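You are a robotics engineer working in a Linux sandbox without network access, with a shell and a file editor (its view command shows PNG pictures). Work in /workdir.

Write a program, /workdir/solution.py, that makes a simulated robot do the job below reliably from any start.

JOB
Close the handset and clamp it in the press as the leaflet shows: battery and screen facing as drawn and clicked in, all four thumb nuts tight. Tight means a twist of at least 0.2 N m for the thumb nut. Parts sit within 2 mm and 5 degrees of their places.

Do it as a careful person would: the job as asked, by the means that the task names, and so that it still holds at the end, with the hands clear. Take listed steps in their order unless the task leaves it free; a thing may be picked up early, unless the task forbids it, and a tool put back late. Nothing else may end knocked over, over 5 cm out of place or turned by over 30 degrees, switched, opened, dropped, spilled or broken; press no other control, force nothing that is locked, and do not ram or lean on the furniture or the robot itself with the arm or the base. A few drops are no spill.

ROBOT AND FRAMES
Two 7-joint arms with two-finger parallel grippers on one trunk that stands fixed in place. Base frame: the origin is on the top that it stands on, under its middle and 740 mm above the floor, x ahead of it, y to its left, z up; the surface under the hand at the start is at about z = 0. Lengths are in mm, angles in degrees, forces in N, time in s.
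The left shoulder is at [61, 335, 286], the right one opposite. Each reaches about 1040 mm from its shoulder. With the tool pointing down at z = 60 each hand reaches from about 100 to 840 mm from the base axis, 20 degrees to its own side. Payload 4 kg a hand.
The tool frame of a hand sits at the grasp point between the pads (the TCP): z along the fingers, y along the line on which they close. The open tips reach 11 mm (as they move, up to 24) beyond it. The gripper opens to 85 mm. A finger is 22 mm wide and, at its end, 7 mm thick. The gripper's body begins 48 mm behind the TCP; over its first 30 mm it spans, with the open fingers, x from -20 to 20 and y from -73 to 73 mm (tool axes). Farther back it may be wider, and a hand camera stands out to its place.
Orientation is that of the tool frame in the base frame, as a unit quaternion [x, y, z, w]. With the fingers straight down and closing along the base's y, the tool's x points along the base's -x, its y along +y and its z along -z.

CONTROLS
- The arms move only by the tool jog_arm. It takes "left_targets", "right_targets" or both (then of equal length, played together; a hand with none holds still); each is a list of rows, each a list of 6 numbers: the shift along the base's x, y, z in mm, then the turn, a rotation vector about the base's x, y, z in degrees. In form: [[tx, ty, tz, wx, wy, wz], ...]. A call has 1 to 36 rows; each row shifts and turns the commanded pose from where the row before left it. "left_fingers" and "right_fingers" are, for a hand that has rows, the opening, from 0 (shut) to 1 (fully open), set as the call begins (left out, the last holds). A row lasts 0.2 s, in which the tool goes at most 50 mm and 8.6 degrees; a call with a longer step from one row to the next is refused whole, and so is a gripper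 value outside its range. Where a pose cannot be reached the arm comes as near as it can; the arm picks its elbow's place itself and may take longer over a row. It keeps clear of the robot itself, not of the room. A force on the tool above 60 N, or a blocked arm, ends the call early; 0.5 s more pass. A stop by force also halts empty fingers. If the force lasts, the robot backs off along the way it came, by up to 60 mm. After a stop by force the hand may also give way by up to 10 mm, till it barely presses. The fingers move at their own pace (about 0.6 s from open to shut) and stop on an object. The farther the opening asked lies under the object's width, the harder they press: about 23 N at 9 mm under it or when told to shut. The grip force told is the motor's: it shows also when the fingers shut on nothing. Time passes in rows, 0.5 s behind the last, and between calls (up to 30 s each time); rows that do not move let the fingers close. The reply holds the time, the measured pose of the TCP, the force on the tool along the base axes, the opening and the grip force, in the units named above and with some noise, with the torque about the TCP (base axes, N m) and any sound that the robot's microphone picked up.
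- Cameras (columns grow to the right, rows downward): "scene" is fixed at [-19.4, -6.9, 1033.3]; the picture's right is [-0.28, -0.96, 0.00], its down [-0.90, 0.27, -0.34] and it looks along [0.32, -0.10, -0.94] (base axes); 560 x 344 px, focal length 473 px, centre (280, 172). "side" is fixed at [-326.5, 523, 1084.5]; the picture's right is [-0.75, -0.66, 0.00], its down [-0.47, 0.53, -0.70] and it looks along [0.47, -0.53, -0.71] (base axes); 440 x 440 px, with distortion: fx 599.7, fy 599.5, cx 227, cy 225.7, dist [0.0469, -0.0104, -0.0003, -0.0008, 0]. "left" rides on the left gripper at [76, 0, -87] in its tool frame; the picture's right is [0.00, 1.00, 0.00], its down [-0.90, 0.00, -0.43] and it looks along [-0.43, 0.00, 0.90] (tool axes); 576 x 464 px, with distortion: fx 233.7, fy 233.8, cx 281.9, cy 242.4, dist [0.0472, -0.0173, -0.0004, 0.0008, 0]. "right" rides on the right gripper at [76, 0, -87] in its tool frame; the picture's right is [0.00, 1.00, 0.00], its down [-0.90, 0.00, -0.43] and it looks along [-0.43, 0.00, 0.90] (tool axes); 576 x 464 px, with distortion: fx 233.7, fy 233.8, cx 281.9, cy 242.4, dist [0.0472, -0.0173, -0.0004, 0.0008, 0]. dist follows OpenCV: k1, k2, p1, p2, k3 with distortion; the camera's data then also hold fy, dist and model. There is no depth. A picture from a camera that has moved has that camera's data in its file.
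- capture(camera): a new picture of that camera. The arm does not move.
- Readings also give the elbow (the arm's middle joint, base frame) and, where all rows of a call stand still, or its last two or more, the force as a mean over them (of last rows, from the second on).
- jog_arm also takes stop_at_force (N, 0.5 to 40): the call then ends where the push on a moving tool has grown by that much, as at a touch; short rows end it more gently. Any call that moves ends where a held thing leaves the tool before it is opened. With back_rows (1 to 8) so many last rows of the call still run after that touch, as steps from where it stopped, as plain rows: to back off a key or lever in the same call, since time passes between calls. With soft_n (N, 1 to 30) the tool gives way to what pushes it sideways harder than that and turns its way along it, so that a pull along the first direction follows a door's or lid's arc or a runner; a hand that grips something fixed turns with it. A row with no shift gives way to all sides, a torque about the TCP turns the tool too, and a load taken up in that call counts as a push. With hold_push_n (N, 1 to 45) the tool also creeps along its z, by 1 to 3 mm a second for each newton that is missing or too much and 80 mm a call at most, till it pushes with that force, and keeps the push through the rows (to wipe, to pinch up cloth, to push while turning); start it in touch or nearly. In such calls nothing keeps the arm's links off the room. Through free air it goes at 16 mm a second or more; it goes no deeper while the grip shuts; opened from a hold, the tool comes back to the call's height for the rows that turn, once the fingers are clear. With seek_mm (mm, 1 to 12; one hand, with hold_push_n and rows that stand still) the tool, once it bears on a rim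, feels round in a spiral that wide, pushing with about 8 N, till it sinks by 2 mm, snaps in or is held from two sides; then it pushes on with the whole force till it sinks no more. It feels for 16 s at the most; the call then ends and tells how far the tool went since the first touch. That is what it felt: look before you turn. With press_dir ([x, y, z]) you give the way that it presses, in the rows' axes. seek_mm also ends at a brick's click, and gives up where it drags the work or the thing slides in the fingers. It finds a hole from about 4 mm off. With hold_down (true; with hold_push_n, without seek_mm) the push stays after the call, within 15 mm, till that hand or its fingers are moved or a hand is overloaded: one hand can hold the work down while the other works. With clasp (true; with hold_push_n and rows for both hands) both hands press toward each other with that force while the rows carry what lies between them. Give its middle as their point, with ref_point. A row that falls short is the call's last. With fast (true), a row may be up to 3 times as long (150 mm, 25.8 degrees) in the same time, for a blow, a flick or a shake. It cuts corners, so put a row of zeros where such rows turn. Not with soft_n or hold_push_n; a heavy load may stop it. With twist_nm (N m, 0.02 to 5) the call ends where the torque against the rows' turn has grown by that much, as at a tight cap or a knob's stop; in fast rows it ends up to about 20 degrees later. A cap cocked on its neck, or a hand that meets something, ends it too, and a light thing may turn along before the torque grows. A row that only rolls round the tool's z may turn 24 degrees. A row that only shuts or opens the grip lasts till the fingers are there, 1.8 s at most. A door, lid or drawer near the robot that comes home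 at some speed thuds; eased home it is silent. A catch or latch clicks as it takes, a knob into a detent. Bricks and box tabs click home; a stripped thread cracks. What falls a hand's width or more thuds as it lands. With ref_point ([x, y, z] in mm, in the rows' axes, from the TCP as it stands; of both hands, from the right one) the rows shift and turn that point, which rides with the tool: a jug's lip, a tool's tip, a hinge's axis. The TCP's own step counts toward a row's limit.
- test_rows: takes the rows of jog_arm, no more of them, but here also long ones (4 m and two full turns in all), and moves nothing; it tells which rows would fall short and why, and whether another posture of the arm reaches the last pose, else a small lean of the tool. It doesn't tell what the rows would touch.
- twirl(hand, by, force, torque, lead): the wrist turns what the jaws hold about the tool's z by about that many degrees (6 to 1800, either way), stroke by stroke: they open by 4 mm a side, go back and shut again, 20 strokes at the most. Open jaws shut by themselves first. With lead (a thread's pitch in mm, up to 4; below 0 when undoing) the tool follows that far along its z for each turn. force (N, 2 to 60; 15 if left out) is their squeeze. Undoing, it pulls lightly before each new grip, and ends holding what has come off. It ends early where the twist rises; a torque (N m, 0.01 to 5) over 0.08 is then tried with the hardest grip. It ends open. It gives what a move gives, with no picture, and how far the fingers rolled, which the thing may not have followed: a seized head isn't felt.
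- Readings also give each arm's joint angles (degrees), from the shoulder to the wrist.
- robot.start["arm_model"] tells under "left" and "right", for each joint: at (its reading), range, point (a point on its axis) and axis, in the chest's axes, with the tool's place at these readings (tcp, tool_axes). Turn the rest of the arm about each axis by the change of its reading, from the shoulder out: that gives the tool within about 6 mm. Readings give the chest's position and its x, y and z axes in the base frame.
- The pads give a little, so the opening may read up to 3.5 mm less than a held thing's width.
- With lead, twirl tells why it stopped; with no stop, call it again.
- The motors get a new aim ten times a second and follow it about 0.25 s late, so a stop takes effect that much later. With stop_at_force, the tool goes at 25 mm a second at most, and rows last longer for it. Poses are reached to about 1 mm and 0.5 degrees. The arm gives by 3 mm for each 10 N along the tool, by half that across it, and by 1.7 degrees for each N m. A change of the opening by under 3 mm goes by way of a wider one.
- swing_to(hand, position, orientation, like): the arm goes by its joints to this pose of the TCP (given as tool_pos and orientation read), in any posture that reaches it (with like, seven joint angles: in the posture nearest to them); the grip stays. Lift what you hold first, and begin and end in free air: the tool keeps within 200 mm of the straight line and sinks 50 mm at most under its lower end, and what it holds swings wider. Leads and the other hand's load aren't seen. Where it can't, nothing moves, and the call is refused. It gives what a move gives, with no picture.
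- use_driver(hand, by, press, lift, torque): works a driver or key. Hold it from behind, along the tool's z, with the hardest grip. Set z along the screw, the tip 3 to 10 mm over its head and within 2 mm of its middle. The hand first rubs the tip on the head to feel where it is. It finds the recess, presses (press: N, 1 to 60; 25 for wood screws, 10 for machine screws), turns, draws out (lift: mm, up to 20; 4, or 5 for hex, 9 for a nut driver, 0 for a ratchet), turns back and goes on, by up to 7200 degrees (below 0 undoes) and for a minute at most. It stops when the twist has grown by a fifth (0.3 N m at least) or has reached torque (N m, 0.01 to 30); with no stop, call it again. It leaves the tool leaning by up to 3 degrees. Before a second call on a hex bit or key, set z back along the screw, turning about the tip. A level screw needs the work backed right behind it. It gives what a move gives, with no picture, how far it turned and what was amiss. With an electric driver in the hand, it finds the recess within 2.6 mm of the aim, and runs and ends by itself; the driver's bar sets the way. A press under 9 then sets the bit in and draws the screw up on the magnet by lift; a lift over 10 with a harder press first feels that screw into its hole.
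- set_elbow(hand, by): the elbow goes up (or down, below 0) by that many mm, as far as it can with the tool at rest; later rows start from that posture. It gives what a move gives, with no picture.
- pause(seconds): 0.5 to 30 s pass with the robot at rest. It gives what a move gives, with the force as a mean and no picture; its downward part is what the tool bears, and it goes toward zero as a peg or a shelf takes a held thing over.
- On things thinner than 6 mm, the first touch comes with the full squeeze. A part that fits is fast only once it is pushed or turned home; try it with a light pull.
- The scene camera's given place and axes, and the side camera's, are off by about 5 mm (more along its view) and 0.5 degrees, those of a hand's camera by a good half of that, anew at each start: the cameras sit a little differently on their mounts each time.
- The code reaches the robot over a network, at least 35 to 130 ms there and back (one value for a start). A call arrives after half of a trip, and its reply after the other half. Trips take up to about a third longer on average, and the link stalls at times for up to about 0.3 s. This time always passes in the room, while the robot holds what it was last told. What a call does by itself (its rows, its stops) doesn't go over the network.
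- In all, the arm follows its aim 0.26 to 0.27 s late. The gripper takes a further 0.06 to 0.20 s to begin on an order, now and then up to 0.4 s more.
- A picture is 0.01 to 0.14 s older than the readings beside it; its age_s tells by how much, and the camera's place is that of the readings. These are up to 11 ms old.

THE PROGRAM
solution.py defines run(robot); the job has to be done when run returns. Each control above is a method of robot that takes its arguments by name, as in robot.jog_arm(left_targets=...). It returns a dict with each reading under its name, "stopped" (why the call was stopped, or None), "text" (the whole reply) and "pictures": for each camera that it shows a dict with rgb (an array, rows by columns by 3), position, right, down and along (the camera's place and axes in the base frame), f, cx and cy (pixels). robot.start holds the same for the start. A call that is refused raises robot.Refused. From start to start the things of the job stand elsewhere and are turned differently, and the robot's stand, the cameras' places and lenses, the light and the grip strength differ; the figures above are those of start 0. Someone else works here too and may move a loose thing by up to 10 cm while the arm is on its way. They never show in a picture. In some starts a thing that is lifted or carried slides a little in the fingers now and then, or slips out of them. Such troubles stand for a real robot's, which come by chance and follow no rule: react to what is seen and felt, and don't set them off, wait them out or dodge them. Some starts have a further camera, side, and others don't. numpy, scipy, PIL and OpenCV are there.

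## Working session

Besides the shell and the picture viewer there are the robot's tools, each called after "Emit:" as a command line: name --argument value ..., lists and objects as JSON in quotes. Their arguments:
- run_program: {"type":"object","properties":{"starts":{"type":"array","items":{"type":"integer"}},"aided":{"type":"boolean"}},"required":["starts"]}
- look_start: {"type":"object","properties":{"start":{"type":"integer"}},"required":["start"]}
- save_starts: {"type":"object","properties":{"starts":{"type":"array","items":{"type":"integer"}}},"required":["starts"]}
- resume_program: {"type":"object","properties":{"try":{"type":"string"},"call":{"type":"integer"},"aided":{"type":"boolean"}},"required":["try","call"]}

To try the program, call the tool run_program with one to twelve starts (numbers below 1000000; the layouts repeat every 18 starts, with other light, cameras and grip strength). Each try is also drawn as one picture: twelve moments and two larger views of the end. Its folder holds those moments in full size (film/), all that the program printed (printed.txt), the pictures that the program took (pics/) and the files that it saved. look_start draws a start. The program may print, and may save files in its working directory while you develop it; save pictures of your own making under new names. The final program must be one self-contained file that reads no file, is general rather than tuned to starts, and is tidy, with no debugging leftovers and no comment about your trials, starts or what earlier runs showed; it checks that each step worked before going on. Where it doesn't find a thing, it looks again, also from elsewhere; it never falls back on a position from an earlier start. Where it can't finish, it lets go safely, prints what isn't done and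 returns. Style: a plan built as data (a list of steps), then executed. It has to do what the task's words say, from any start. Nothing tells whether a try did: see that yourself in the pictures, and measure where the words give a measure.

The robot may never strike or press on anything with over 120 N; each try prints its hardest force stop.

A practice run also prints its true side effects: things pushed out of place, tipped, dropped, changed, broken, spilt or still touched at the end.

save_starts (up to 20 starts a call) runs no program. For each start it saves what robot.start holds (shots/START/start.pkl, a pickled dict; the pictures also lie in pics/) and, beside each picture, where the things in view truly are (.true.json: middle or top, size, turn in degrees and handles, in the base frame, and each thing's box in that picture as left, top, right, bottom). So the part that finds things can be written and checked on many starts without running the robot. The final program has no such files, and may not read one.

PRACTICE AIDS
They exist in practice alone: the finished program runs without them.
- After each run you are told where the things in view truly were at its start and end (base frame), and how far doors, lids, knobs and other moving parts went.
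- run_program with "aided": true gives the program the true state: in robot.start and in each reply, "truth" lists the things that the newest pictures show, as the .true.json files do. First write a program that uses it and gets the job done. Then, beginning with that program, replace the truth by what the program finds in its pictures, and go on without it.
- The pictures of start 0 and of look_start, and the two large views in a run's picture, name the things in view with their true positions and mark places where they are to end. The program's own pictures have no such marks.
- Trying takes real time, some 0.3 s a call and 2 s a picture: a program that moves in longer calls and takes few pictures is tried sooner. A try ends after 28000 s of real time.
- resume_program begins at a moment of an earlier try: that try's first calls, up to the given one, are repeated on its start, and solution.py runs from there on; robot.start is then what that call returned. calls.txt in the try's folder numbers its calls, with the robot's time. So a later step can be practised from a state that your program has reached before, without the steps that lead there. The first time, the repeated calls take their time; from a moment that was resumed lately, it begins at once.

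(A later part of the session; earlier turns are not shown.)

```bash
cd /workdir; R=$(ls -d runs/* | tail -1); echo $R; cut -c1-200 $R/printed.txt | head -46
```

```text
runs/010_start2
lean 319.0 [293.2, -57.0, 76.8] [  0.1   0.1 -90.2] F [-0.3, -0.6, -0.3] T [-0.02, 0.0, 0.02] gap 24.3 37.0 []
roll 195 322.3 [293.2, -56.5, 76.3] [ 0.  -0.1 75. ] F [-0.8, 2.4, -1.8] T [0.18, 0.01, 0.04] gap 24.3 37.2 []
    bottom 48.5 [95.8, 47.4, 71.8, 122.9, -57.7, 55.8, -95.2]
pull 323.7 [293.0, -56.3, 76.4] [-0.1  0.  75. ] F [-1.0, 0.0, -0.1] T [0.16, 0.0, -0.03] gap 24.3 37.1 ["stopped in row 4 (right hand): the force on the tool changed by as much as was asked; the comm
    bottom 48.6 [95.8, 47.4, 71.8, 122.8, -57.6, 55.8, -95.3]
roll -245.2 328.9 [293.7, -57.2, 76.4] [  0.1  -0.1 -39.9] F [0.1, 0.8, 0.5] T [0.02, 0.0, 0.01] gap 35.5 0.0 []
    bottom 48.6 [8.8, 45.3, -61.1, 119.8, 54.9, 49.5, 36.8]
grip 330.1 [293.5, -57.2, 76.4] [  0.1   0.  -39.9] F [-0.1, -0.9, 3.2] T [-0.03, 0.08, -0.03] gap 26.0 33.0 []
roll 300 334.6 [293.9, -56.4, 75.7] [ 0.2  0.1 20.3] F [-1.1, 0.8, -0.8] T [0.05, 0.07, -0.02] gap 26.0 32.4 []
    bottom 47.9 [97.3, 52.2, 77.8, 122.8, -61.4, 62.0, -145.7]
roll -296.3 339.8 [293.7, -56.9, 75.9] [  0.2  -0.1 -43.4] F [-0.3, 1.0, 0.4] T [0.01, -0.02, 0.0] gap 34.9 0.0 []
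    bottom 48.1 [10.0, 43.9, -58.8, 120.0, 53.4, 47.7, 34.6]
grip 341.2 [293.5, -57.2, 76.0] [  0.   -0.1 -43.4] F [-0.2, -2.3, 3.7] T [0.0, 0.0, -0.01] gap 24.1 37.3 []
roll 300 345.7 [293.4, -56.7, 75.1] [ 0.2 -0.2 16.1] F [-2.5, -2.9, -0.7] T [-0.08, 0.1, 0.03] gap 24.1 37.1 []
    bottom 47.3 [99.6, 62.1, 88.4, 123.2, -67.1, 73.9, -143.9]
roll -294.0 351.0 [293.2, -57.1, 74.8] [  0.2  -0.1 -49.6] F [0.5, -0.5, 0.0] T [0.0, -0.03, -0.02] gap 35.2 0.1 []
    bottom 47.0 [7.5, 47.9, -64.6, 120.1, 58.2, 52.1, 23.8]
grip 352.0 [293.0, -57.1, 74.8] [  0.2  -0.1 -49.6] F [-0.8, -0.4, 2.2] T [-0.01, 0.03, -0.03] gap 26.0 33.4 []
roll 300 356.2 [293.0, -57.1, 73.9] [ 0.2 -0.1 10.1] F [-1.8, -1.6, 0.7] T [0.15, 0.03, -0.01] gap 26.0 32.8 []
    bottom 46.1 [99.7, 66.5, 92.5, 123.2, -69.0, 79.4, -147.9]
roll -297.9 361.4 [293.6, -56.8, 74.1] [  0.2  -0.1 -51.4] F [-0.8, -0.3, 0.3] T [0.05, -0.03, 0.0] gap 34.8 0.1 []
    bottom 46.3 [11.0, 43.1, -56.8, 120.0, 52.4, 46.3, 27.7]
grip 362.6 [293.3, -57.8, 74.1] [  0.   -0.1 -52. ] F [-1.7, -2.9, 0.2] T [0.01, -0.05, -0.04] gap 24.7 30.5 []
roll 300 367.0 [293.5, -56.8, 72.8] [ 0.3 -0.1  8.1] F [-2.2, -2.1, 0.2] T [-0.07, 0.17, 0.05] gap 23.9 36.7 []
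    bottom 45.0 [99.6, 66.9, 92.7, 123.3, -69.4, 79.8, -149.6]
roll -299.7 373.2 [293.5, -56.0, 73.3] [  0.2   0.  -52.1] F [-0.6, -0.1, -1.4] T [-0.02, -0.02, 0.01] gap 35.3 0.1 []
    bottom 45.5 [9.7, 45.1, -59.7, 119.9, 54.9, 48.4, 24.7]
grip 374.3 [292.6, -56.9, 73.0] [ -0.2   0.1 -52.2] F [-2.3, -2.5, 1.5] T [-0.07, 0.09, 0.0] gap 25.4 31.9 []
roll 300 378.6 [292.4, -57.2, 72.2] [0.2 0.2 7.7] F [-2.4, -4.1, 0.5] T [-0.01, 0.05, -0.04] gap 25.4 31.5 []
    bottom 44.4 [98.9, 59.2, 84.8, 123.3, -65.8, 70.0, -153.7]
roll -303.6 384.6 [293.5, -56.5, 72.2] [  0.    0.1 -48.5] F [-0.1, 0.7, -0.3] T [0.0, 0.0, 0.0] gap 35.6 0.1 []
    bottom 44.4 [8.7, 46.8, -61.9, 119.9, 56.6, 50.2, 26.6]
grip 385.8 [292.5, -57.3, 72.1] [ -0.2   0.1 -48.5] F [-2.7, -2.6, 1.1] T [-0.04, 0.03, 0.03] gap 26.1 31.6 []
roll 300 390.1 [293.1, -56.5, 71.2] [ 0.2 -0.1 11.3] F [-2.3, -1.1, -0.6] T [0.08, 0.16, 0.04] gap 26.1 31.9 []
    bottom 43.4 [99.5, 64.4, 89.7, 123.3, -68.5, 76.1, -147.6]
roll -297.5 395.4 [293.9, -57.0, 72.0] [  0.2   0.1 -50.9] F [0.0, 0.6, -0.3] T [0.0, 0.05, 0.01] gap 34.9 0.2 []
    bottom 44.2 [8.8, 46.3, -61.3, 120.0, 56.2, 49.5, 24.8]
grip 397.1 [293.2, -57.0, 71.9] [  0.2   0.1 -51.1] F [2.7, -0.2, 2.7] T [-0.09, -0.02, 0.01] gap 24.4 36.8 []
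roll 300 400.3 [292.8, -56.6, 71.2] [ -0.   -0.  119.3] F [-1.0, -0.1, -0.5] T [-0.1, 0.0, -0.21] gap 24.4 37.3 ['stopped in row 10 (right hand): the torque grew by the amount asked; the commanded pos
    bottom 43.4 [64.8, 29.8, 20.9, 122.0, -19.9, 31.5, -90.1]
twirl 411.9 [292.7, -56.4, 71.1] [  0.1  -0.  109.7] F [0.0, 0.5, 0.3] T [-0.01, -0.02, -0.03] gap 37.1 0.1 ['fingers rolled: 1.0', 'strokes: 2', 'stopped: the twist at the wrist rose to the torque as
    bottom 43.3 [66.6, 30.1, 23.4, 122.1, -22.4, 31.9, -97.1]
[{'name': 'new screen', 'centre': [345.0, -104.0, 28.0], 'size': [59.0, 124.0, 4.0], 'yaw': -90.0, 'tilt': 0, 'foot_top_z': [26.0, 30.0]}, {'name': 'thumb nut', 'centre': [152.0, -236.0, 8.0], 'size':
[ 0.05 -0.05] [ 0.75 -0.45 -1.1 ] [54.2, 27.7, 27.4, 112.7, -18.2, 43.8, -86.5]
[ 0.04 -0.21] [ 0.51 -0.13  0.  ] [54.2, 27.6, 27.4, 112.7, -18.1, 43.9, -86.6]
[0.52 0.38] [-0.01 -0.51 -0.1 ] [54.2, 27.6, 27.4, 112.7, -18.1, 43.9, -86.6]
```

```bash
cd /workdir; ls; ls dev runs; cat dev/kin.py; cat dev/xlib.py
```

```text
dev
pics
runs
shots
solution.py
start0
dev:
a.png
b.png
c1.py
c2.py
c3.py
cal005.npy
k1.py
kin.py
mont.py
tab.py
vis0.py
xlib.py

runs:
003_start2
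004_start2
005_start2
006_start2
007_start2
008_start2
009_start2
010_start2
def rodrigues(axis, a):
    x,y,z=axis; K=np.array([[0,-z,y],[z,0,-x],[-y,x,0]])
    return np.eye(3)+np.sin(a)*K+(1-np.cos(a))*K@K
class Kin:
    def __init__(s,start,h):
        m=start['arm_model'][h]; C=np.array(start['chest axes']).T; o=np.array(start['chest position'])
        s.at=np.array(m['at']); s.lim=np.array(m['range']); s.pt=np.array(m['point'])@C.T+o
        s.ax=np.array(m['axis'])@C.T; s.ax/=np.linalg.norm(s.ax,axis=1)[:,None]
        s.tcp=C@m['tcp']+o; s.R=Rot.from_matrix(C@np.array(m['tool_axes']).T).as_matrix(); s.foot=s.pt[0,:2]; s.sign=s.ax[0,2]
    def fk(s,q):
        R=np.eye(3); t=np.zeros(3); P=[];A=[]
        for i in range(7):
            P.append(R@s.pt[i]+t); A.append(R@s.ax[i])
            r=rodrigues(s.ax[i],np.radians(q[i]-s.at[i])); t=t+R@(s.pt[i]-r@s.pt[i]); R=R@r
        return R@s.tcp+t,R@s.R,np.array(P),np.array(A)
    def ik(s,p,R,seed=None,swivel=0):
        R=R.as_matrix(); p=np.array(p,float)
        if seed is None:
            w=p-310*R[:,2]; az=np.degrees(np.arctan2(*(w[:2]-s.foot)[::-1]))
            rel=np.degrees(np.arctan2(-R[0,1],R[1,1]))-az
            seed=[s.sign*az,25,0,105,0,50,(s.sign*rel)%360-180]
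        q=np.array(seed,float); q[2]=swivel; F=[0,1,3,4,5,6]
        for i in range(40):
            t,Rq,P,A=s.fk(q); e=np.r_[p-t,300*Rot.from_matrix(R@Rq.T).as_rotvec()]
            if np.abs(e).max()<0.3: q=(q+180)%360-180; return q
            J=np.r_[np.cross(A,t-P).T,300*A.T][:,F]
            d=np.degrees(np.linalg.solve(J.T@J+100*np.eye(6),J.T@e)); q[F]+=d*min(1,25/np.abs(d).max())
        return None
import numpy as np, cv2, pickle, time
from scipy.spatial.transform import Rotation as Rot
np.set_printoptions(precision=2, suppress=True, linewidth=200)
DOWN = Rot.from_quat([0,1,0,0])
def ori(yaw=0, pitch=0, roll=0):
    return Rot.from_euler('z',yaw,degrees=True)*Rot.from_euler('y',-pitch,degrees=True)*Rot.from_euler('x',roll,degrees=True)*DOWN
class X:
    def __init__(s, robot):
        s.r=robot; s.last=robot.start; s.n=0; s.K={h:Kin(robot.start,h) for h in ('left','right')} if 'arm_model' in robot.start else {h:Kin(ST,h) for h in ('left','right')}
    def pos(s,h): return np.array(s.last[h+'_tool_pos'],float)
    def rot(s,h): return Rot.from_quat(s.last[h+'_orientation'])
    def show(s,h,tag=''):
        l=s.last
        e=(s.rot(h)*DOWN.inv()).as_rotvec(degrees=True)
        print(tag,'t',l['clock'],h,l[h+'_tool_pos'],e,'F',l[h+'_contact_force'],'T',l[h+'_ft_torque'],'gap',l[h+'_finger_gap'],l[h+'_grasp_force'],'J',l[h+'_joint angles'],'STOP' if l['stopped'] else '',l['stopped'] or '', [x for x in l['text'].split('\n') if not x.startswith(('left_','right_','clock','chest','left joints','right joints'))])
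    def jog(s,h,rows,fingers=None,**kw):
        a={h+'_targets':[[float(v) for v in r] for r in rows]}
        if fingers is not None: a[h+'_fingers']=float(np.clip(fingers/85,0,1))
        s.last=s.r.jog_arm(**a,**kw); return s.last
    def go(s,h,p=None,R=None,fingers=None,step=35,**kw):
        p=s.pos(h) if p is None else np.array(p,float); R=s.rot(h) if R is None else R
        d=p-s.pos(h); w=(R*s.rot(h).inv()).as_rotvec(degrees=True)
        n=int(max(1,np.ceil(np.linalg.norm(d)/step),np.ceil(np.linalg.norm(w)/8)))
        rows=[list(d/n)+list(w/n)]*n
        while rows:
            s.jog(h,rows[:36],fingers,**kw); rows=rows[36:]
            if s.last['stopped']: break
        return s.last
    def snap(s,cam,name):
        r=s.r.capture(camera=cam); p=r['pictures'][cam]
        d={k:(np.array(v) if k=='rgb' else v) for k,v in p.items()}
        d['read']={k:v for k,v in r.items() if k not in('pictures',)}
        pickle.dump(d,open(name+'.pkl','wb')); cv2.imwrite(name+'.png',d['rgb'][:,:,::-1]); return d
    def swing(s,h,p,R,tag='swing',swivel=0):
        q=s.K[h].ik(p,R,swivel=swivel)
        try:
            s.last=s.r.swing_to(hand=h,position=[float(v) for v in p],orientation=[float(v) for v in R.as_quat()],like=[float(v) for v in q]); s.show(h,tag); print('   want',q); s.cmd=(np.array(p,float),R); return True
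        except s.r.Refused as e: print(tag,'REFUSED',p,q,e); return False
def rodrigues(axis, a):
    x,y,z=axis; K=np.array([[0,-z,y],[z,0,-x],[-y,x,0]])
    return np.eye(3)+np.sin(a)*K+(1-np.cos(a))*K@K
class Kin:
    def __init__(s,start,h):
        m=start['arm_model'][h]; C=np.array(start['chest axes']).T; o=np.array(start['chest position'])
        s.at=np.array(m['at']); s.lim=np.array(m['range']); s.pt=np.array(m['point'])@C.T+o
        s.ax=np.array(m['axis'])@C.T; s.ax/=np.linalg.norm(s.ax,axis=1)[:,None]
        s.tcp=C@m['tcp']+o; s.R=Rot.from_matrix(C@np.array(m['tool_axes']).T).as_matrix(); s.foot=s.pt[0,:2]; s.sign=s.ax[0,2]
    def fk(s,q):
        R=np.eye(3); t=np.zeros(3); P=[];A=[]
        for i in range(7):
            P.append(R@s.pt[i]+t); A.append(R@s.ax[i])
            r=rodrigues(s.ax[i],np.radians(q[i]-s.at[i])); t=t+R@(s.pt[i]-r@s.pt[i]); R=R@r
        return R@s.tcp+t,R@s.R,np.array(P),np.array(A)
    def ik(s,p,R,seed=None,swivel=0):
        R=R.as_matrix(); p=np.array(p,float)
        if seed is None:
            w=p-310*R[:,2]; az=np.degrees(np.arctan2(*(w[:2]-s.foot)[::-1]))
            rel=np.degrees(np.arctan2(-R[0,1],R[1,1]))-az
            seed=[s.sign*az,25,0,105,0,50,(s.sign*rel)%360-180]
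        q=np.array(seed,float); q[2]=swivel; F=[0,1,3,4,5,6]
        for i in range(40):
            t,Rq,P,A=s.fk(q); e=np.r_[p-t,300*Rot.from_matrix(R@Rq.T).as_rotvec()]
            if np.abs(e).max()<0.3: q=(q+180)%360-180; return q
            J=np.r_[np.cross(A,t-P).T,300*A.T][:,F]
            d=np.degrees(np.linalg.solve(J.T@J+100*np.eye(6),J.T@e)); q[F]+=d*min(1,25/np.abs(d).max())
        return None
Z=[0]*6
def D(g): return float(np.interp(g,[0,14,20,33,45,59,70,85],[24,24.1,24.2,23.3,21.7,19.2,16.4,11.1]))
class Y(X):
    h='right'
    def sync(s): s.cmd=(s.pos(s.h),s.rot(s.h))
    def to(s,p=None,R=None,fingers=None,step=35,tail=0,**kw):
        if not hasattr(s,'cmd'): s.sync()
        p=s.cmd[0].copy() if p is None else np.array([s.cmd[0][i] if v is None else v for i,v in enumerate(p)],float); R=s.cmd[1] if R is None else R
        d=p-s.cmd[0]; w=(R*s.cmd[1].inv()).as_rotvec(degrees=True)
        n=int(max(1,np.ceil(np.linalg.norm(d)/step),np.ceil(np.linalg.norm(w)/8)))
        rows=[list(d/n)+list(w/n)]*n+[Z]*tail
        while rows:
            s.jog(s.h,rows[:36],fingers,**kw); rows=rows[36:]
            if s.last['stopped']: break
        s.cmd=(p,R)
        if s.last['stopped']: s.cmd[0][2]=s.pos(s.h)[2]
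    def z(s,z,**kw): s.to([None,None,z],**kw)
    def fine(s,p):
        for i in range(4):
            e=np.array(p)-s.pos(s.h)[:2]
            if np.abs(e).max()<0.25: break
            c=s.cmd; s.jog(s.h,[[*e,0,0,0,0]]); s.cmd=(c[0]+[*e,0],c[1])
    def grip(s,g): s.jog(s.h,[Z],g)
    def p(s,tag): 
        l=s.last; h=s.h; e=(s.rot(h)*DOWN.inv()).as_rotvec(degrees=True)
        print(tag,l['clock'],l[h+'_tool_pos'],e.round(1),'F',l[h+'_contact_force'],'T',l[h+'_ft_torque'],'gap',l[h+'_finger_gap'],l[h+'_grasp_force'],[x[:150].replace("(right hand): the force on the tool changed by as much as was asked; the commanded pose now lies on the row's line, as far along as the tool got",'') for x in l['text'].split('\n') if not x.startswith(('left_','right_','clock','chest','left joints','right joints'))])

ST={'arm_model': {'left': {'at': [36.64, 29.13, -1.26, 78.83, 0.64, 72.05, 142.04], 'range': [[-175.0, 175.0], [-126.0, 126.0], [-175.0, 175.0], [2.0, 145.0], [-175.0, 175.0], [-117.0, 117.0], [-175.0, 175.0]], 'point': [[60.0, 330.0, -128.3], [63.2, 334.3, 0.0], [149.2, 278.3, 183.8], [227.5, 212.2, 367.6], [380.0, 85.2, 303.5], [459.3, 23.1, 270.8], [459.2, 23.0, 103.4]], 'axis': [[0.0, 0.0, -1.0], [0.5967, 0.8025, 0.0], [0.3906, -0.2905, 0.8735], [0.612, 0.7908, -0.0107], [0.7503, -0.5848, -0.3082], [0.6148, 0.7887, 0.0], [0.0, 0.0, -1.0]], 'slides': [False, False, False, False, False, False, False], 'tcp': [459.2, 23.0, -38.7], 'tool_axes': [[-1.0, -0.0004, 0.0], [-0.0004, 1.0, 0.0], [0.0, 0.0, -1.0]]}, 'right': {'at': [37.97, 29.27, 71.2, 84.84, -27.7, 85.41, -146.86], 'range': [[-175.0, 175.0], [-126.0, 126.0], [-175.0, 175.0], [2.0, 145.0], [-175.0, 175.0], [-117.0, 117.0], [-175.0, 175.0]], 'point': [[60.0, -330.0, -128.3], [63.3, -334.2, 0.0], [148.3, -276.0, 183.6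], [232.3, -207.8, 364.1], [409.3, -316.4, 344.8], [497.9, -373.8, 336.5], [498.3, -373.7, 169.1]], 'axis': [[0.0, 0.0, 1.0], [-0.6152, 0.7883, 0.0], [-0.3854, -0.3008, -0.8723], [0.4528, 0.7621, -0.4628], [-0.8354, 0.544, 0.0784], [0.5457, 0.838, 0.0006], [-0.0017, 0.0003, 1.0]], 'slides': [False, False, False, False, False, False, False], 'tcp': [498.5, -373.8, 27.0], 'tool_axes': [[-1.0, -0.0012, -0.0017], [-0.0012, 1.0, -0.0003], [0.0017, -0.0003, -1.0]]}}, 'chest axes': [[1.0, 0.0004, 0.0], [-0.0004, 1.0, 0.0], [0.0, 0.0, 1.0]], 'chest position': [-0.0, 0.2, 285.8]}
```

```bash
cd /workdir; cat dev/vis0.py; cat dev/c1.py; cat dev/tab.py; cat dev/mont.py; cat solution.py | head -80
```

```text
import numpy as np, cv2, pickle
from scipy.spatial.transform import Rotation as Rot
from scipy.optimize import least_squares
from scipy.ndimage import map_coordinates
np.set_printoptions(precision=2, suppress=True, linewidth=200)
class View:
    def __init__(s,p,cal=None):
        s.rgb=np.asarray(p['rgb']); s.img=s.rgb.astype(np.float32)
        s.R0=np.array([p['right'],p['down'],p['along']],float).T; s.p0=np.array(p['position'],float)
        u,_,vt=np.linalg.svd(s.R0); s.R0=u@vt
        s.fx=p['f']; s.fy=p.get('fy',p['f']); s.cx=p['cx']; s.cy=p['cy']; s.d=np.array(p['dist'] if p.get('dist') is not None else [0]*5,float)
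        s.read=p.get('read'); s.set(np.zeros(7) if cal is None else cal)
    def set(s,cal):
        s.R=s.R0@Rot.from_rotvec(np.radians(cal[3:6])).as_matrix(); s.p=s.p0+s.R0@cal[:3]; s.k=1+(cal[6]/100 if len(cal)>6 else 0)
    def proj(s,P):
        c=(np.asarray(P,float)-s.p)@s.R; z=np.maximum(c[...,2],1); x=c[...,0]/z; y=c[...,1]/z
        r=np.minimum(x*x+y*y,3); k1,k2,p1,p2,k3=s.d; g=1+r*(k1+r*(k2+r*k3))
        return np.stack([s.k*s.fx*(x*g+2*p1*x*y+p2*(r+2*x*x))+s.cx, s.k*s.fy*(y*g+p1*(r+2*y*y)+2*p2*x*y)+s.cy],-1)
    def ray(s,uv):
        uv=np.asarray(uv,float).reshape(-1,1,2)
        K=np.array([[s.k*s.fx,0,s.cx],[0,s.k*s.fy,s.cy],[0,0,1]])
        n=cv2.undistortPoints(uv,K,s.d).reshape(-1,2)
        return np.c_[n,np.ones(len(n))]@s.R.T
    def back(s,uv,z):
        d=s.ray(uv); return s.p+d*((z-s.p[2])/d[:,2])[:,None]
    def ortho(s,c,z,half,res):
        xs=np.arange(-half[0],half[0]+1e-6,res); ys=np.arange(-half[1],half[1]+1e-6,res)
        X,Y=np.meshgrid(c[0]-xs,c[1]-ys,indexing='ij')
        uv=s.proj(np.stack([X,Y,np.full_like(X,z)],-1)).astype(np.float32)
        return cv2.remap(s.rgb,uv[...,0],uv[...,1],cv2.INTER_CUBIC)
def load(f,cal=None): return View(pickle.load(open(f,'rb')),cal)
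def grid(im,half,res,step=10):
    im=im.copy()
    for ax in (0,1):
        for v in range(-int(half[ax]//step)*step,int(half[ax])+1,step):
            k=int(round((half[ax]-v)/res))
            if ax==0: cv2.line(im,(0,k),(12,k),(255,255,0),1); cv2.putText(im,str(v),(14,k+4),0,0.4,(255,255,0),1); im[k:k+1,::8]=(255,255,0)
            else: cv2.line(im,(k,0),(k,12),(255,255,0),1); cv2.putText(im,str(v),(k-10,24),0,0.4,(255,255,0),1); im[::8,k:k+1]=(255,255,0)
    return im
def rect(L,W,z,r=8,step=3,c=(0,0)):
    P=[];N=[]
    for ax,(a,b) in enumerate(((L,W),(W,L))):
        t=np.linspace(-b/2+r,b/2-r,max(2,int((b-2*r)/step)))
        for sg in (1,-1):
            for v in t:
                P.append([sg*a/2,v,z] if ax==0 else [v,sg*a/2,z]); N.append([sg,0,0] if ax==0 else [0,sg,0])
    return np.array(P,float)+[c[0],c[1],0],np.array(N,float)
def edges(v,P,N,rng):
    uv=v.proj(P); T=np.cross(N,[0,0,1.]); t=v.proj(P+0.1*T)-uv; t/=np.linalg.norm(t,axis=1)[:,None]
    n=np.c_[t[:,1],-t[:,0]]; n*=np.sign(np.sum(n*(v.proj(P+0.1*N)-uv),1))[:,None]
    s=np.arange(-rng-1,rng+1.01,0.25)
    prof=0
    for o in (-1,0,1):
        q=(uv[:,None]+s[None,:,None]*n[:,None]+o*t[:,None]).astype(np.float32)
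        prof=prof+cv2.remap(v.img,q[...,0],q[...,1],cv2.INTER_CUBIC)/3
    g=np.linalg.norm(prof[:,4:]-prof[:,:-4],axis=2); ss=s[2:-2]
    k=np.clip(g.argmax(1),1,len(ss)-2); i=np.arange(len(k)); a,b,c=g[i,k-1],g[i,k],g[i,k+1]
    off=ss[k]+0.25*np.clip(0.5*(a-c)/np.minimum(a-2*b+c,-1e-6),-1,1)
    ok=(b>8)&(uv[:,0]>6)&(uv[:,0]<570)&(uv[:,1]>6)&(uv[:,1]<280)&(abs(off)<rng)
    return uv+off[:,None]*n,n,ok
def place(P,q):
    c,s=np.cos(np.radians(q[2])),np.sin(np.radians(q[2]))
    return P@np.array([[c,s,0],[-s,c,0],[0,0,1]])+[q[0],q[1],0]
import sys; sys.path.insert(0,'dev')
from vis0 import *
R='runs/005_start2/'
V=[load(R+n+'.pkl') for n in 'cal0 cal1 cal2 cal3 cal4 cal6 cal7 hand scr nut plate'.split()]
objs=[(160,128,16,10,(345,-105,0)),(124,59,18,8,(280,15,0)),(124,59,19,8,(427,105,0))]
x=np.r_[np.zeros(7),[v for o in objs for v in (*o[4],o[0],o[1],o[2])]].astype(float); x0=x.copy()
def pts(x,j):
    q=x[7+6*j:13+6*j]; P,N=rect(objs[j][0],objs[j][1],0,objs[j][3]); P=P*[q[3]/objs[j][0],q[4]/objs[j][1],1]+[0,0,q[5]]
    return place(P,q),place(N,[0,0,q[2]])
for rng in (8,6,4,3,2,2,2):
    obs=[]
    for v in V:
        v.set(x[:7])
        for j in range(len(objs)):
            P,N=pts(x,j); e,n,ok=edges(v,P,N,rng); ok&=np.sum((P-v.p)*N,1)>0
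            obs.append((v,j,e[ok],n[ok],ok))
    def res(x):
        r=[]; PP=[pts(x,j)[0] for j in range(len(objs))]
        for v,j,e,n,ok in obs:
            v.set(x[:7]); r.append(np.sum((v.proj(PP[j][ok])-e)*n,1))
        w=np.r_[[.01]*6,.1,([0,0,0,.1,.1,.1] if rng<3 else [0,0,0,10,10,10])*3]
        return np.concatenate(r+[(x-x0)*w])
    s=least_squares(res,x,loss='soft_l1',f_scale=0.3); x=s.x
    print(rng,len(s.fun),np.median(abs(s.fun)),x[:7],x[7:])
np.save('dev/cal005.npy',x[:7])
import json,glob,pickle,sys
for s in map(int,sys.argv[1:]):
    T={}
    for f in glob.glob(f'shots/{s}/pics/*.true.json'):
        for t in json.load(open(f))['things']:
            T[(t['name'],tuple(t['centre']))]=t
    d=pickle.load(open(f'shots/{s}/start.pkl','rb'))
    print('==',s,d['left_tool_pos'],d['left_orientation'],d['right_tool_pos'],d['right_orientation'],list(d['pictures']), d['chest position'], d['arm_model']['left']['point'][0], d['arm_model']['right']['point'][0])
    print('   '+' | '.join(f"{k[0].replace('silicone ','')} {int(k[1][0])},{int(k[1][1])},{int(k[1][2])} y{int(t.get('yaw',999))}"+(f" t{t['tilt']}" if t.get('tilt') else '') for k,t in sorted(T.items())))
import cv2, numpy as np, sys
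def mont(files, cols, out, scale=1.0):
    ims=[cv2.imread(f) if isinstance(f,str) else f for f in files]
    ims=[cv2.resize(i,None,fx=scale,fy=scale,interpolation=cv2.INTER_CUBIC if scale>1 else cv2.INTER_AREA) for i in ims]
    h=max(i.shape[0] for i in ims); w=max(i.shape[1] for i in ims)
    rows=(len(ims)+cols-1)//cols
    M=np.zeros((rows*h,cols*w,3),np.uint8)
    for k,i in enumerate(ims):
        r,c=divmod(k,cols); M[r*h:r*h+i.shape[0],c*w:c*w+i.shape[1]]=i
    cv2.imwrite(out,M)
if __name__=='__main__':
    mont(sys.argv[4:],int(sys.argv[2]),sys.argv[1],float(sys.argv[3]))
import numpy as np, cv2, pickle, time
from scipy.spatial.transform import Rotation as Rot
np.set_printoptions(precision=2, suppress=True, linewidth=200)
DOWN = Rot.from_quat([0,1,0,0])
def ori(yaw=0, pitch=0, roll=0):
    return Rot.from_euler('z',yaw,degrees=True)*Rot.from_euler('y',-pitch,degrees=True)*Rot.from_euler('x',roll,degrees=True)*DOWN
class X:
    def __init__(s, robot):
        s.r=robot; s.last=robot.start; s.n=0; s.K={h:Kin(robot.start,h) for h in ('left','right')} if 'arm_model' in robot.start else {h:Kin(ST,h) for h in ('left','right')}
    def pos(s,h): return np.array(s.last[h+'_tool_pos'],float)
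    def rot(s,h): return Rot.from_quat(s.last[h+'_orientation'])
    def show(s,h,tag=''):
        l=s.last
        e=(s.rot(h)*DOWN.inv()).as_rotvec(degrees=True)
        print(tag,'t',l['clock'],h,l[h+'_tool_pos'],e,'F',l[h+'_contact_force'],'T',l[h+'_ft_torque'],'gap',l[h+'_finger_gap'],l[h+'_grasp_force'],'J',l[h+'_joint angles'],'STOP' if l['stopped'] else '',l['stopped'] or '', [x for x in l['text'].split('\n') if not x.startswith(('left_','right_','clock','chest','left joints','right joints'))])
    def jog(s,h,rows,fingers=None,**kw):
        a={h+'_targets':[[float(v) for v in r] for r in rows]}
        if fingers is not None: a[h+'_fingers']=float(np.clip(fingers/85,0,1))
        s.last=s.r.jog_arm(**a,**kw); return s.last
    def go(s,h,p=None,R=None,fingers=None,step=35,**kw):
        p=s.pos(h) if p is None else np.array(p,float); R=s.rot(h) if R is None else R
        d=p-s.pos(h); w=(R*s.rot(h).inv()).as_rotvec(degrees=True)
        n=int(max(1,np.ceil(np.linalg.norm(d)/step),np.ceil(np.linalg.norm(w)/8)))
        rows=[list(d/n)+list(w/n)]*n
        while rows:
            s.jog(h,rows[:36],fingers,**kw); rows=rows[36:]
            if s.last['stopped']: break
        return s.last
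    def snap(s,cam,name):
        r=s.r.capture(camera=cam); p=r['pictures'][cam]
        d={k:(np.array(v) if k=='rgb' else v) for k,v in p.items()}
        d['read']={k:v for k,v in r.items() if k not in('pictures',)}
        pickle.dump(d,open(name+'.pkl','wb')); cv2.imwrite(name+'.png',d['rgb'][:,:,::-1]); return d
    def swing(s,h,p,R,tag='swing',swivel=0):
        q=s.K[h].ik(p,R,swivel=swivel)
        try:
            s.last=s.r.swing_to(hand=h,position=[float(v) for v in p],orientation=[float(v) for v in R.as_quat()],like=[float(v) for v in q]); s.show(h,tag); print('   want',q); s.cmd=(np.array(p,float),R); return True
        except s.r.Refused as e: print(tag,'REFUSED',p,q,e); return False
def rodrigues(axis, a):
    x,y,z=axis; K=np.array([[0,-z,y],[z,0,-x],[-y,x,0]])
    return np.eye(3)+np.sin(a)*K+(1-np.cos(a))*K@K
class Kin:
    def __init__(s,start,h):
        m=start['arm_model'][h]; C=np.array(start['chest axes']).T; o=np.array(start['chest position'])
        s.at=np.array(m['at']); s.lim=np.array(m['range']); s.pt=np.array(m['point'])@C.T+o
        s.ax=np.array(m['axis'])@C.T; s.ax/=np.linalg.norm(s.ax,axis=1)[:,None]
        s.tcp=C@m['tcp']+o; s.R=Rot.from_matrix(C@np.array(m['tool_axes']).T).as_matrix(); s.foot=s.pt[0,:2]; s.sign=s.ax[0,2]
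    def fk(s,q):
        R=np.eye(3); t=np.zeros(3); P=[];A=[]
        for i in range(7):
            P.append(R@s.pt[i]+t); A.append(R@s.ax[i])
            r=rodrigues(s.ax[i],np.radians(q[i]-s.at[i])); t=t+R@(s.pt[i]-r@s.pt[i]); R=R@r
        return R@s.tcp+t,R@s.R,np.array(P),np.array(A)
    def ik(s,p,R,seed=None,swivel=0):
        R=R.as_matrix(); p=np.array(p,float)
        if seed is None:
            w=p-310*R[:,2]; az=np.degrees(np.arctan2(*(w[:2]-s.foot)[::-1]))
            rel=np.degrees(np.arctan2(-R[0,1],R[1,1]))-az
            seed=[s.sign*az,25,0,105,0,50,(s.sign*rel)%360-180]
        q=np.array(seed,float); q[2]=swivel; F=[0,1,3,4,5,6]
        for i in range(40):
            t,Rq,P,A=s.fk(q); e=np.r_[p-t,300*Rot.from_matrix(R@Rq.T).as_rotvec()]
            if np.abs(e).max()<0.3: q=(q+180)%360-180; return q
            J=np.r_[np.cross(A,t-P).T,300*A.T][:,F]
            d=np.degrees(np.linalg.solve(J.T@J+100*np.eye(6),J.T@e)); q[F]+=d*min(1,25/np.abs(d).max())
        return None
Z=[0]*6
def D(g): return float(np.interp(g,[0,14,20,33,45,59,70,85],[24,24.1,24.2,23.3,21.7,19.2,16.4,11.1]))
class Y(X):
    h='right'
    def sync(s): s.cmd=(s.pos(s.h),s.rot(s.h))
    def to(s,p=None,R=None,fingers=None,step=35,tail=0,**kw):
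        if not hasattr(s,'cmd'): s.sync()
        p=s.cmd[0].copy() if p is None else np.array([s.cmd[0][i] if v is None else v for i,v in enumerate(p)],float); R=s.cmd[1] if R is None else R
        d=p-s.cmd[0]; w=(R*s.cmd[1].inv()).as_rotvec(degrees=True)
        n=int(max(1,np.ceil(np.linalg.norm(d)/step),np.ceil(np.linalg.norm(w)/8)))
        rows=[list(d/n)+list(w/n)]*n+[Z]*tail
        while rows:
            s.jog(s.h,rows[:36],fingers,**kw); rows=rows[36:]
            if s.last['stopped']: break
```

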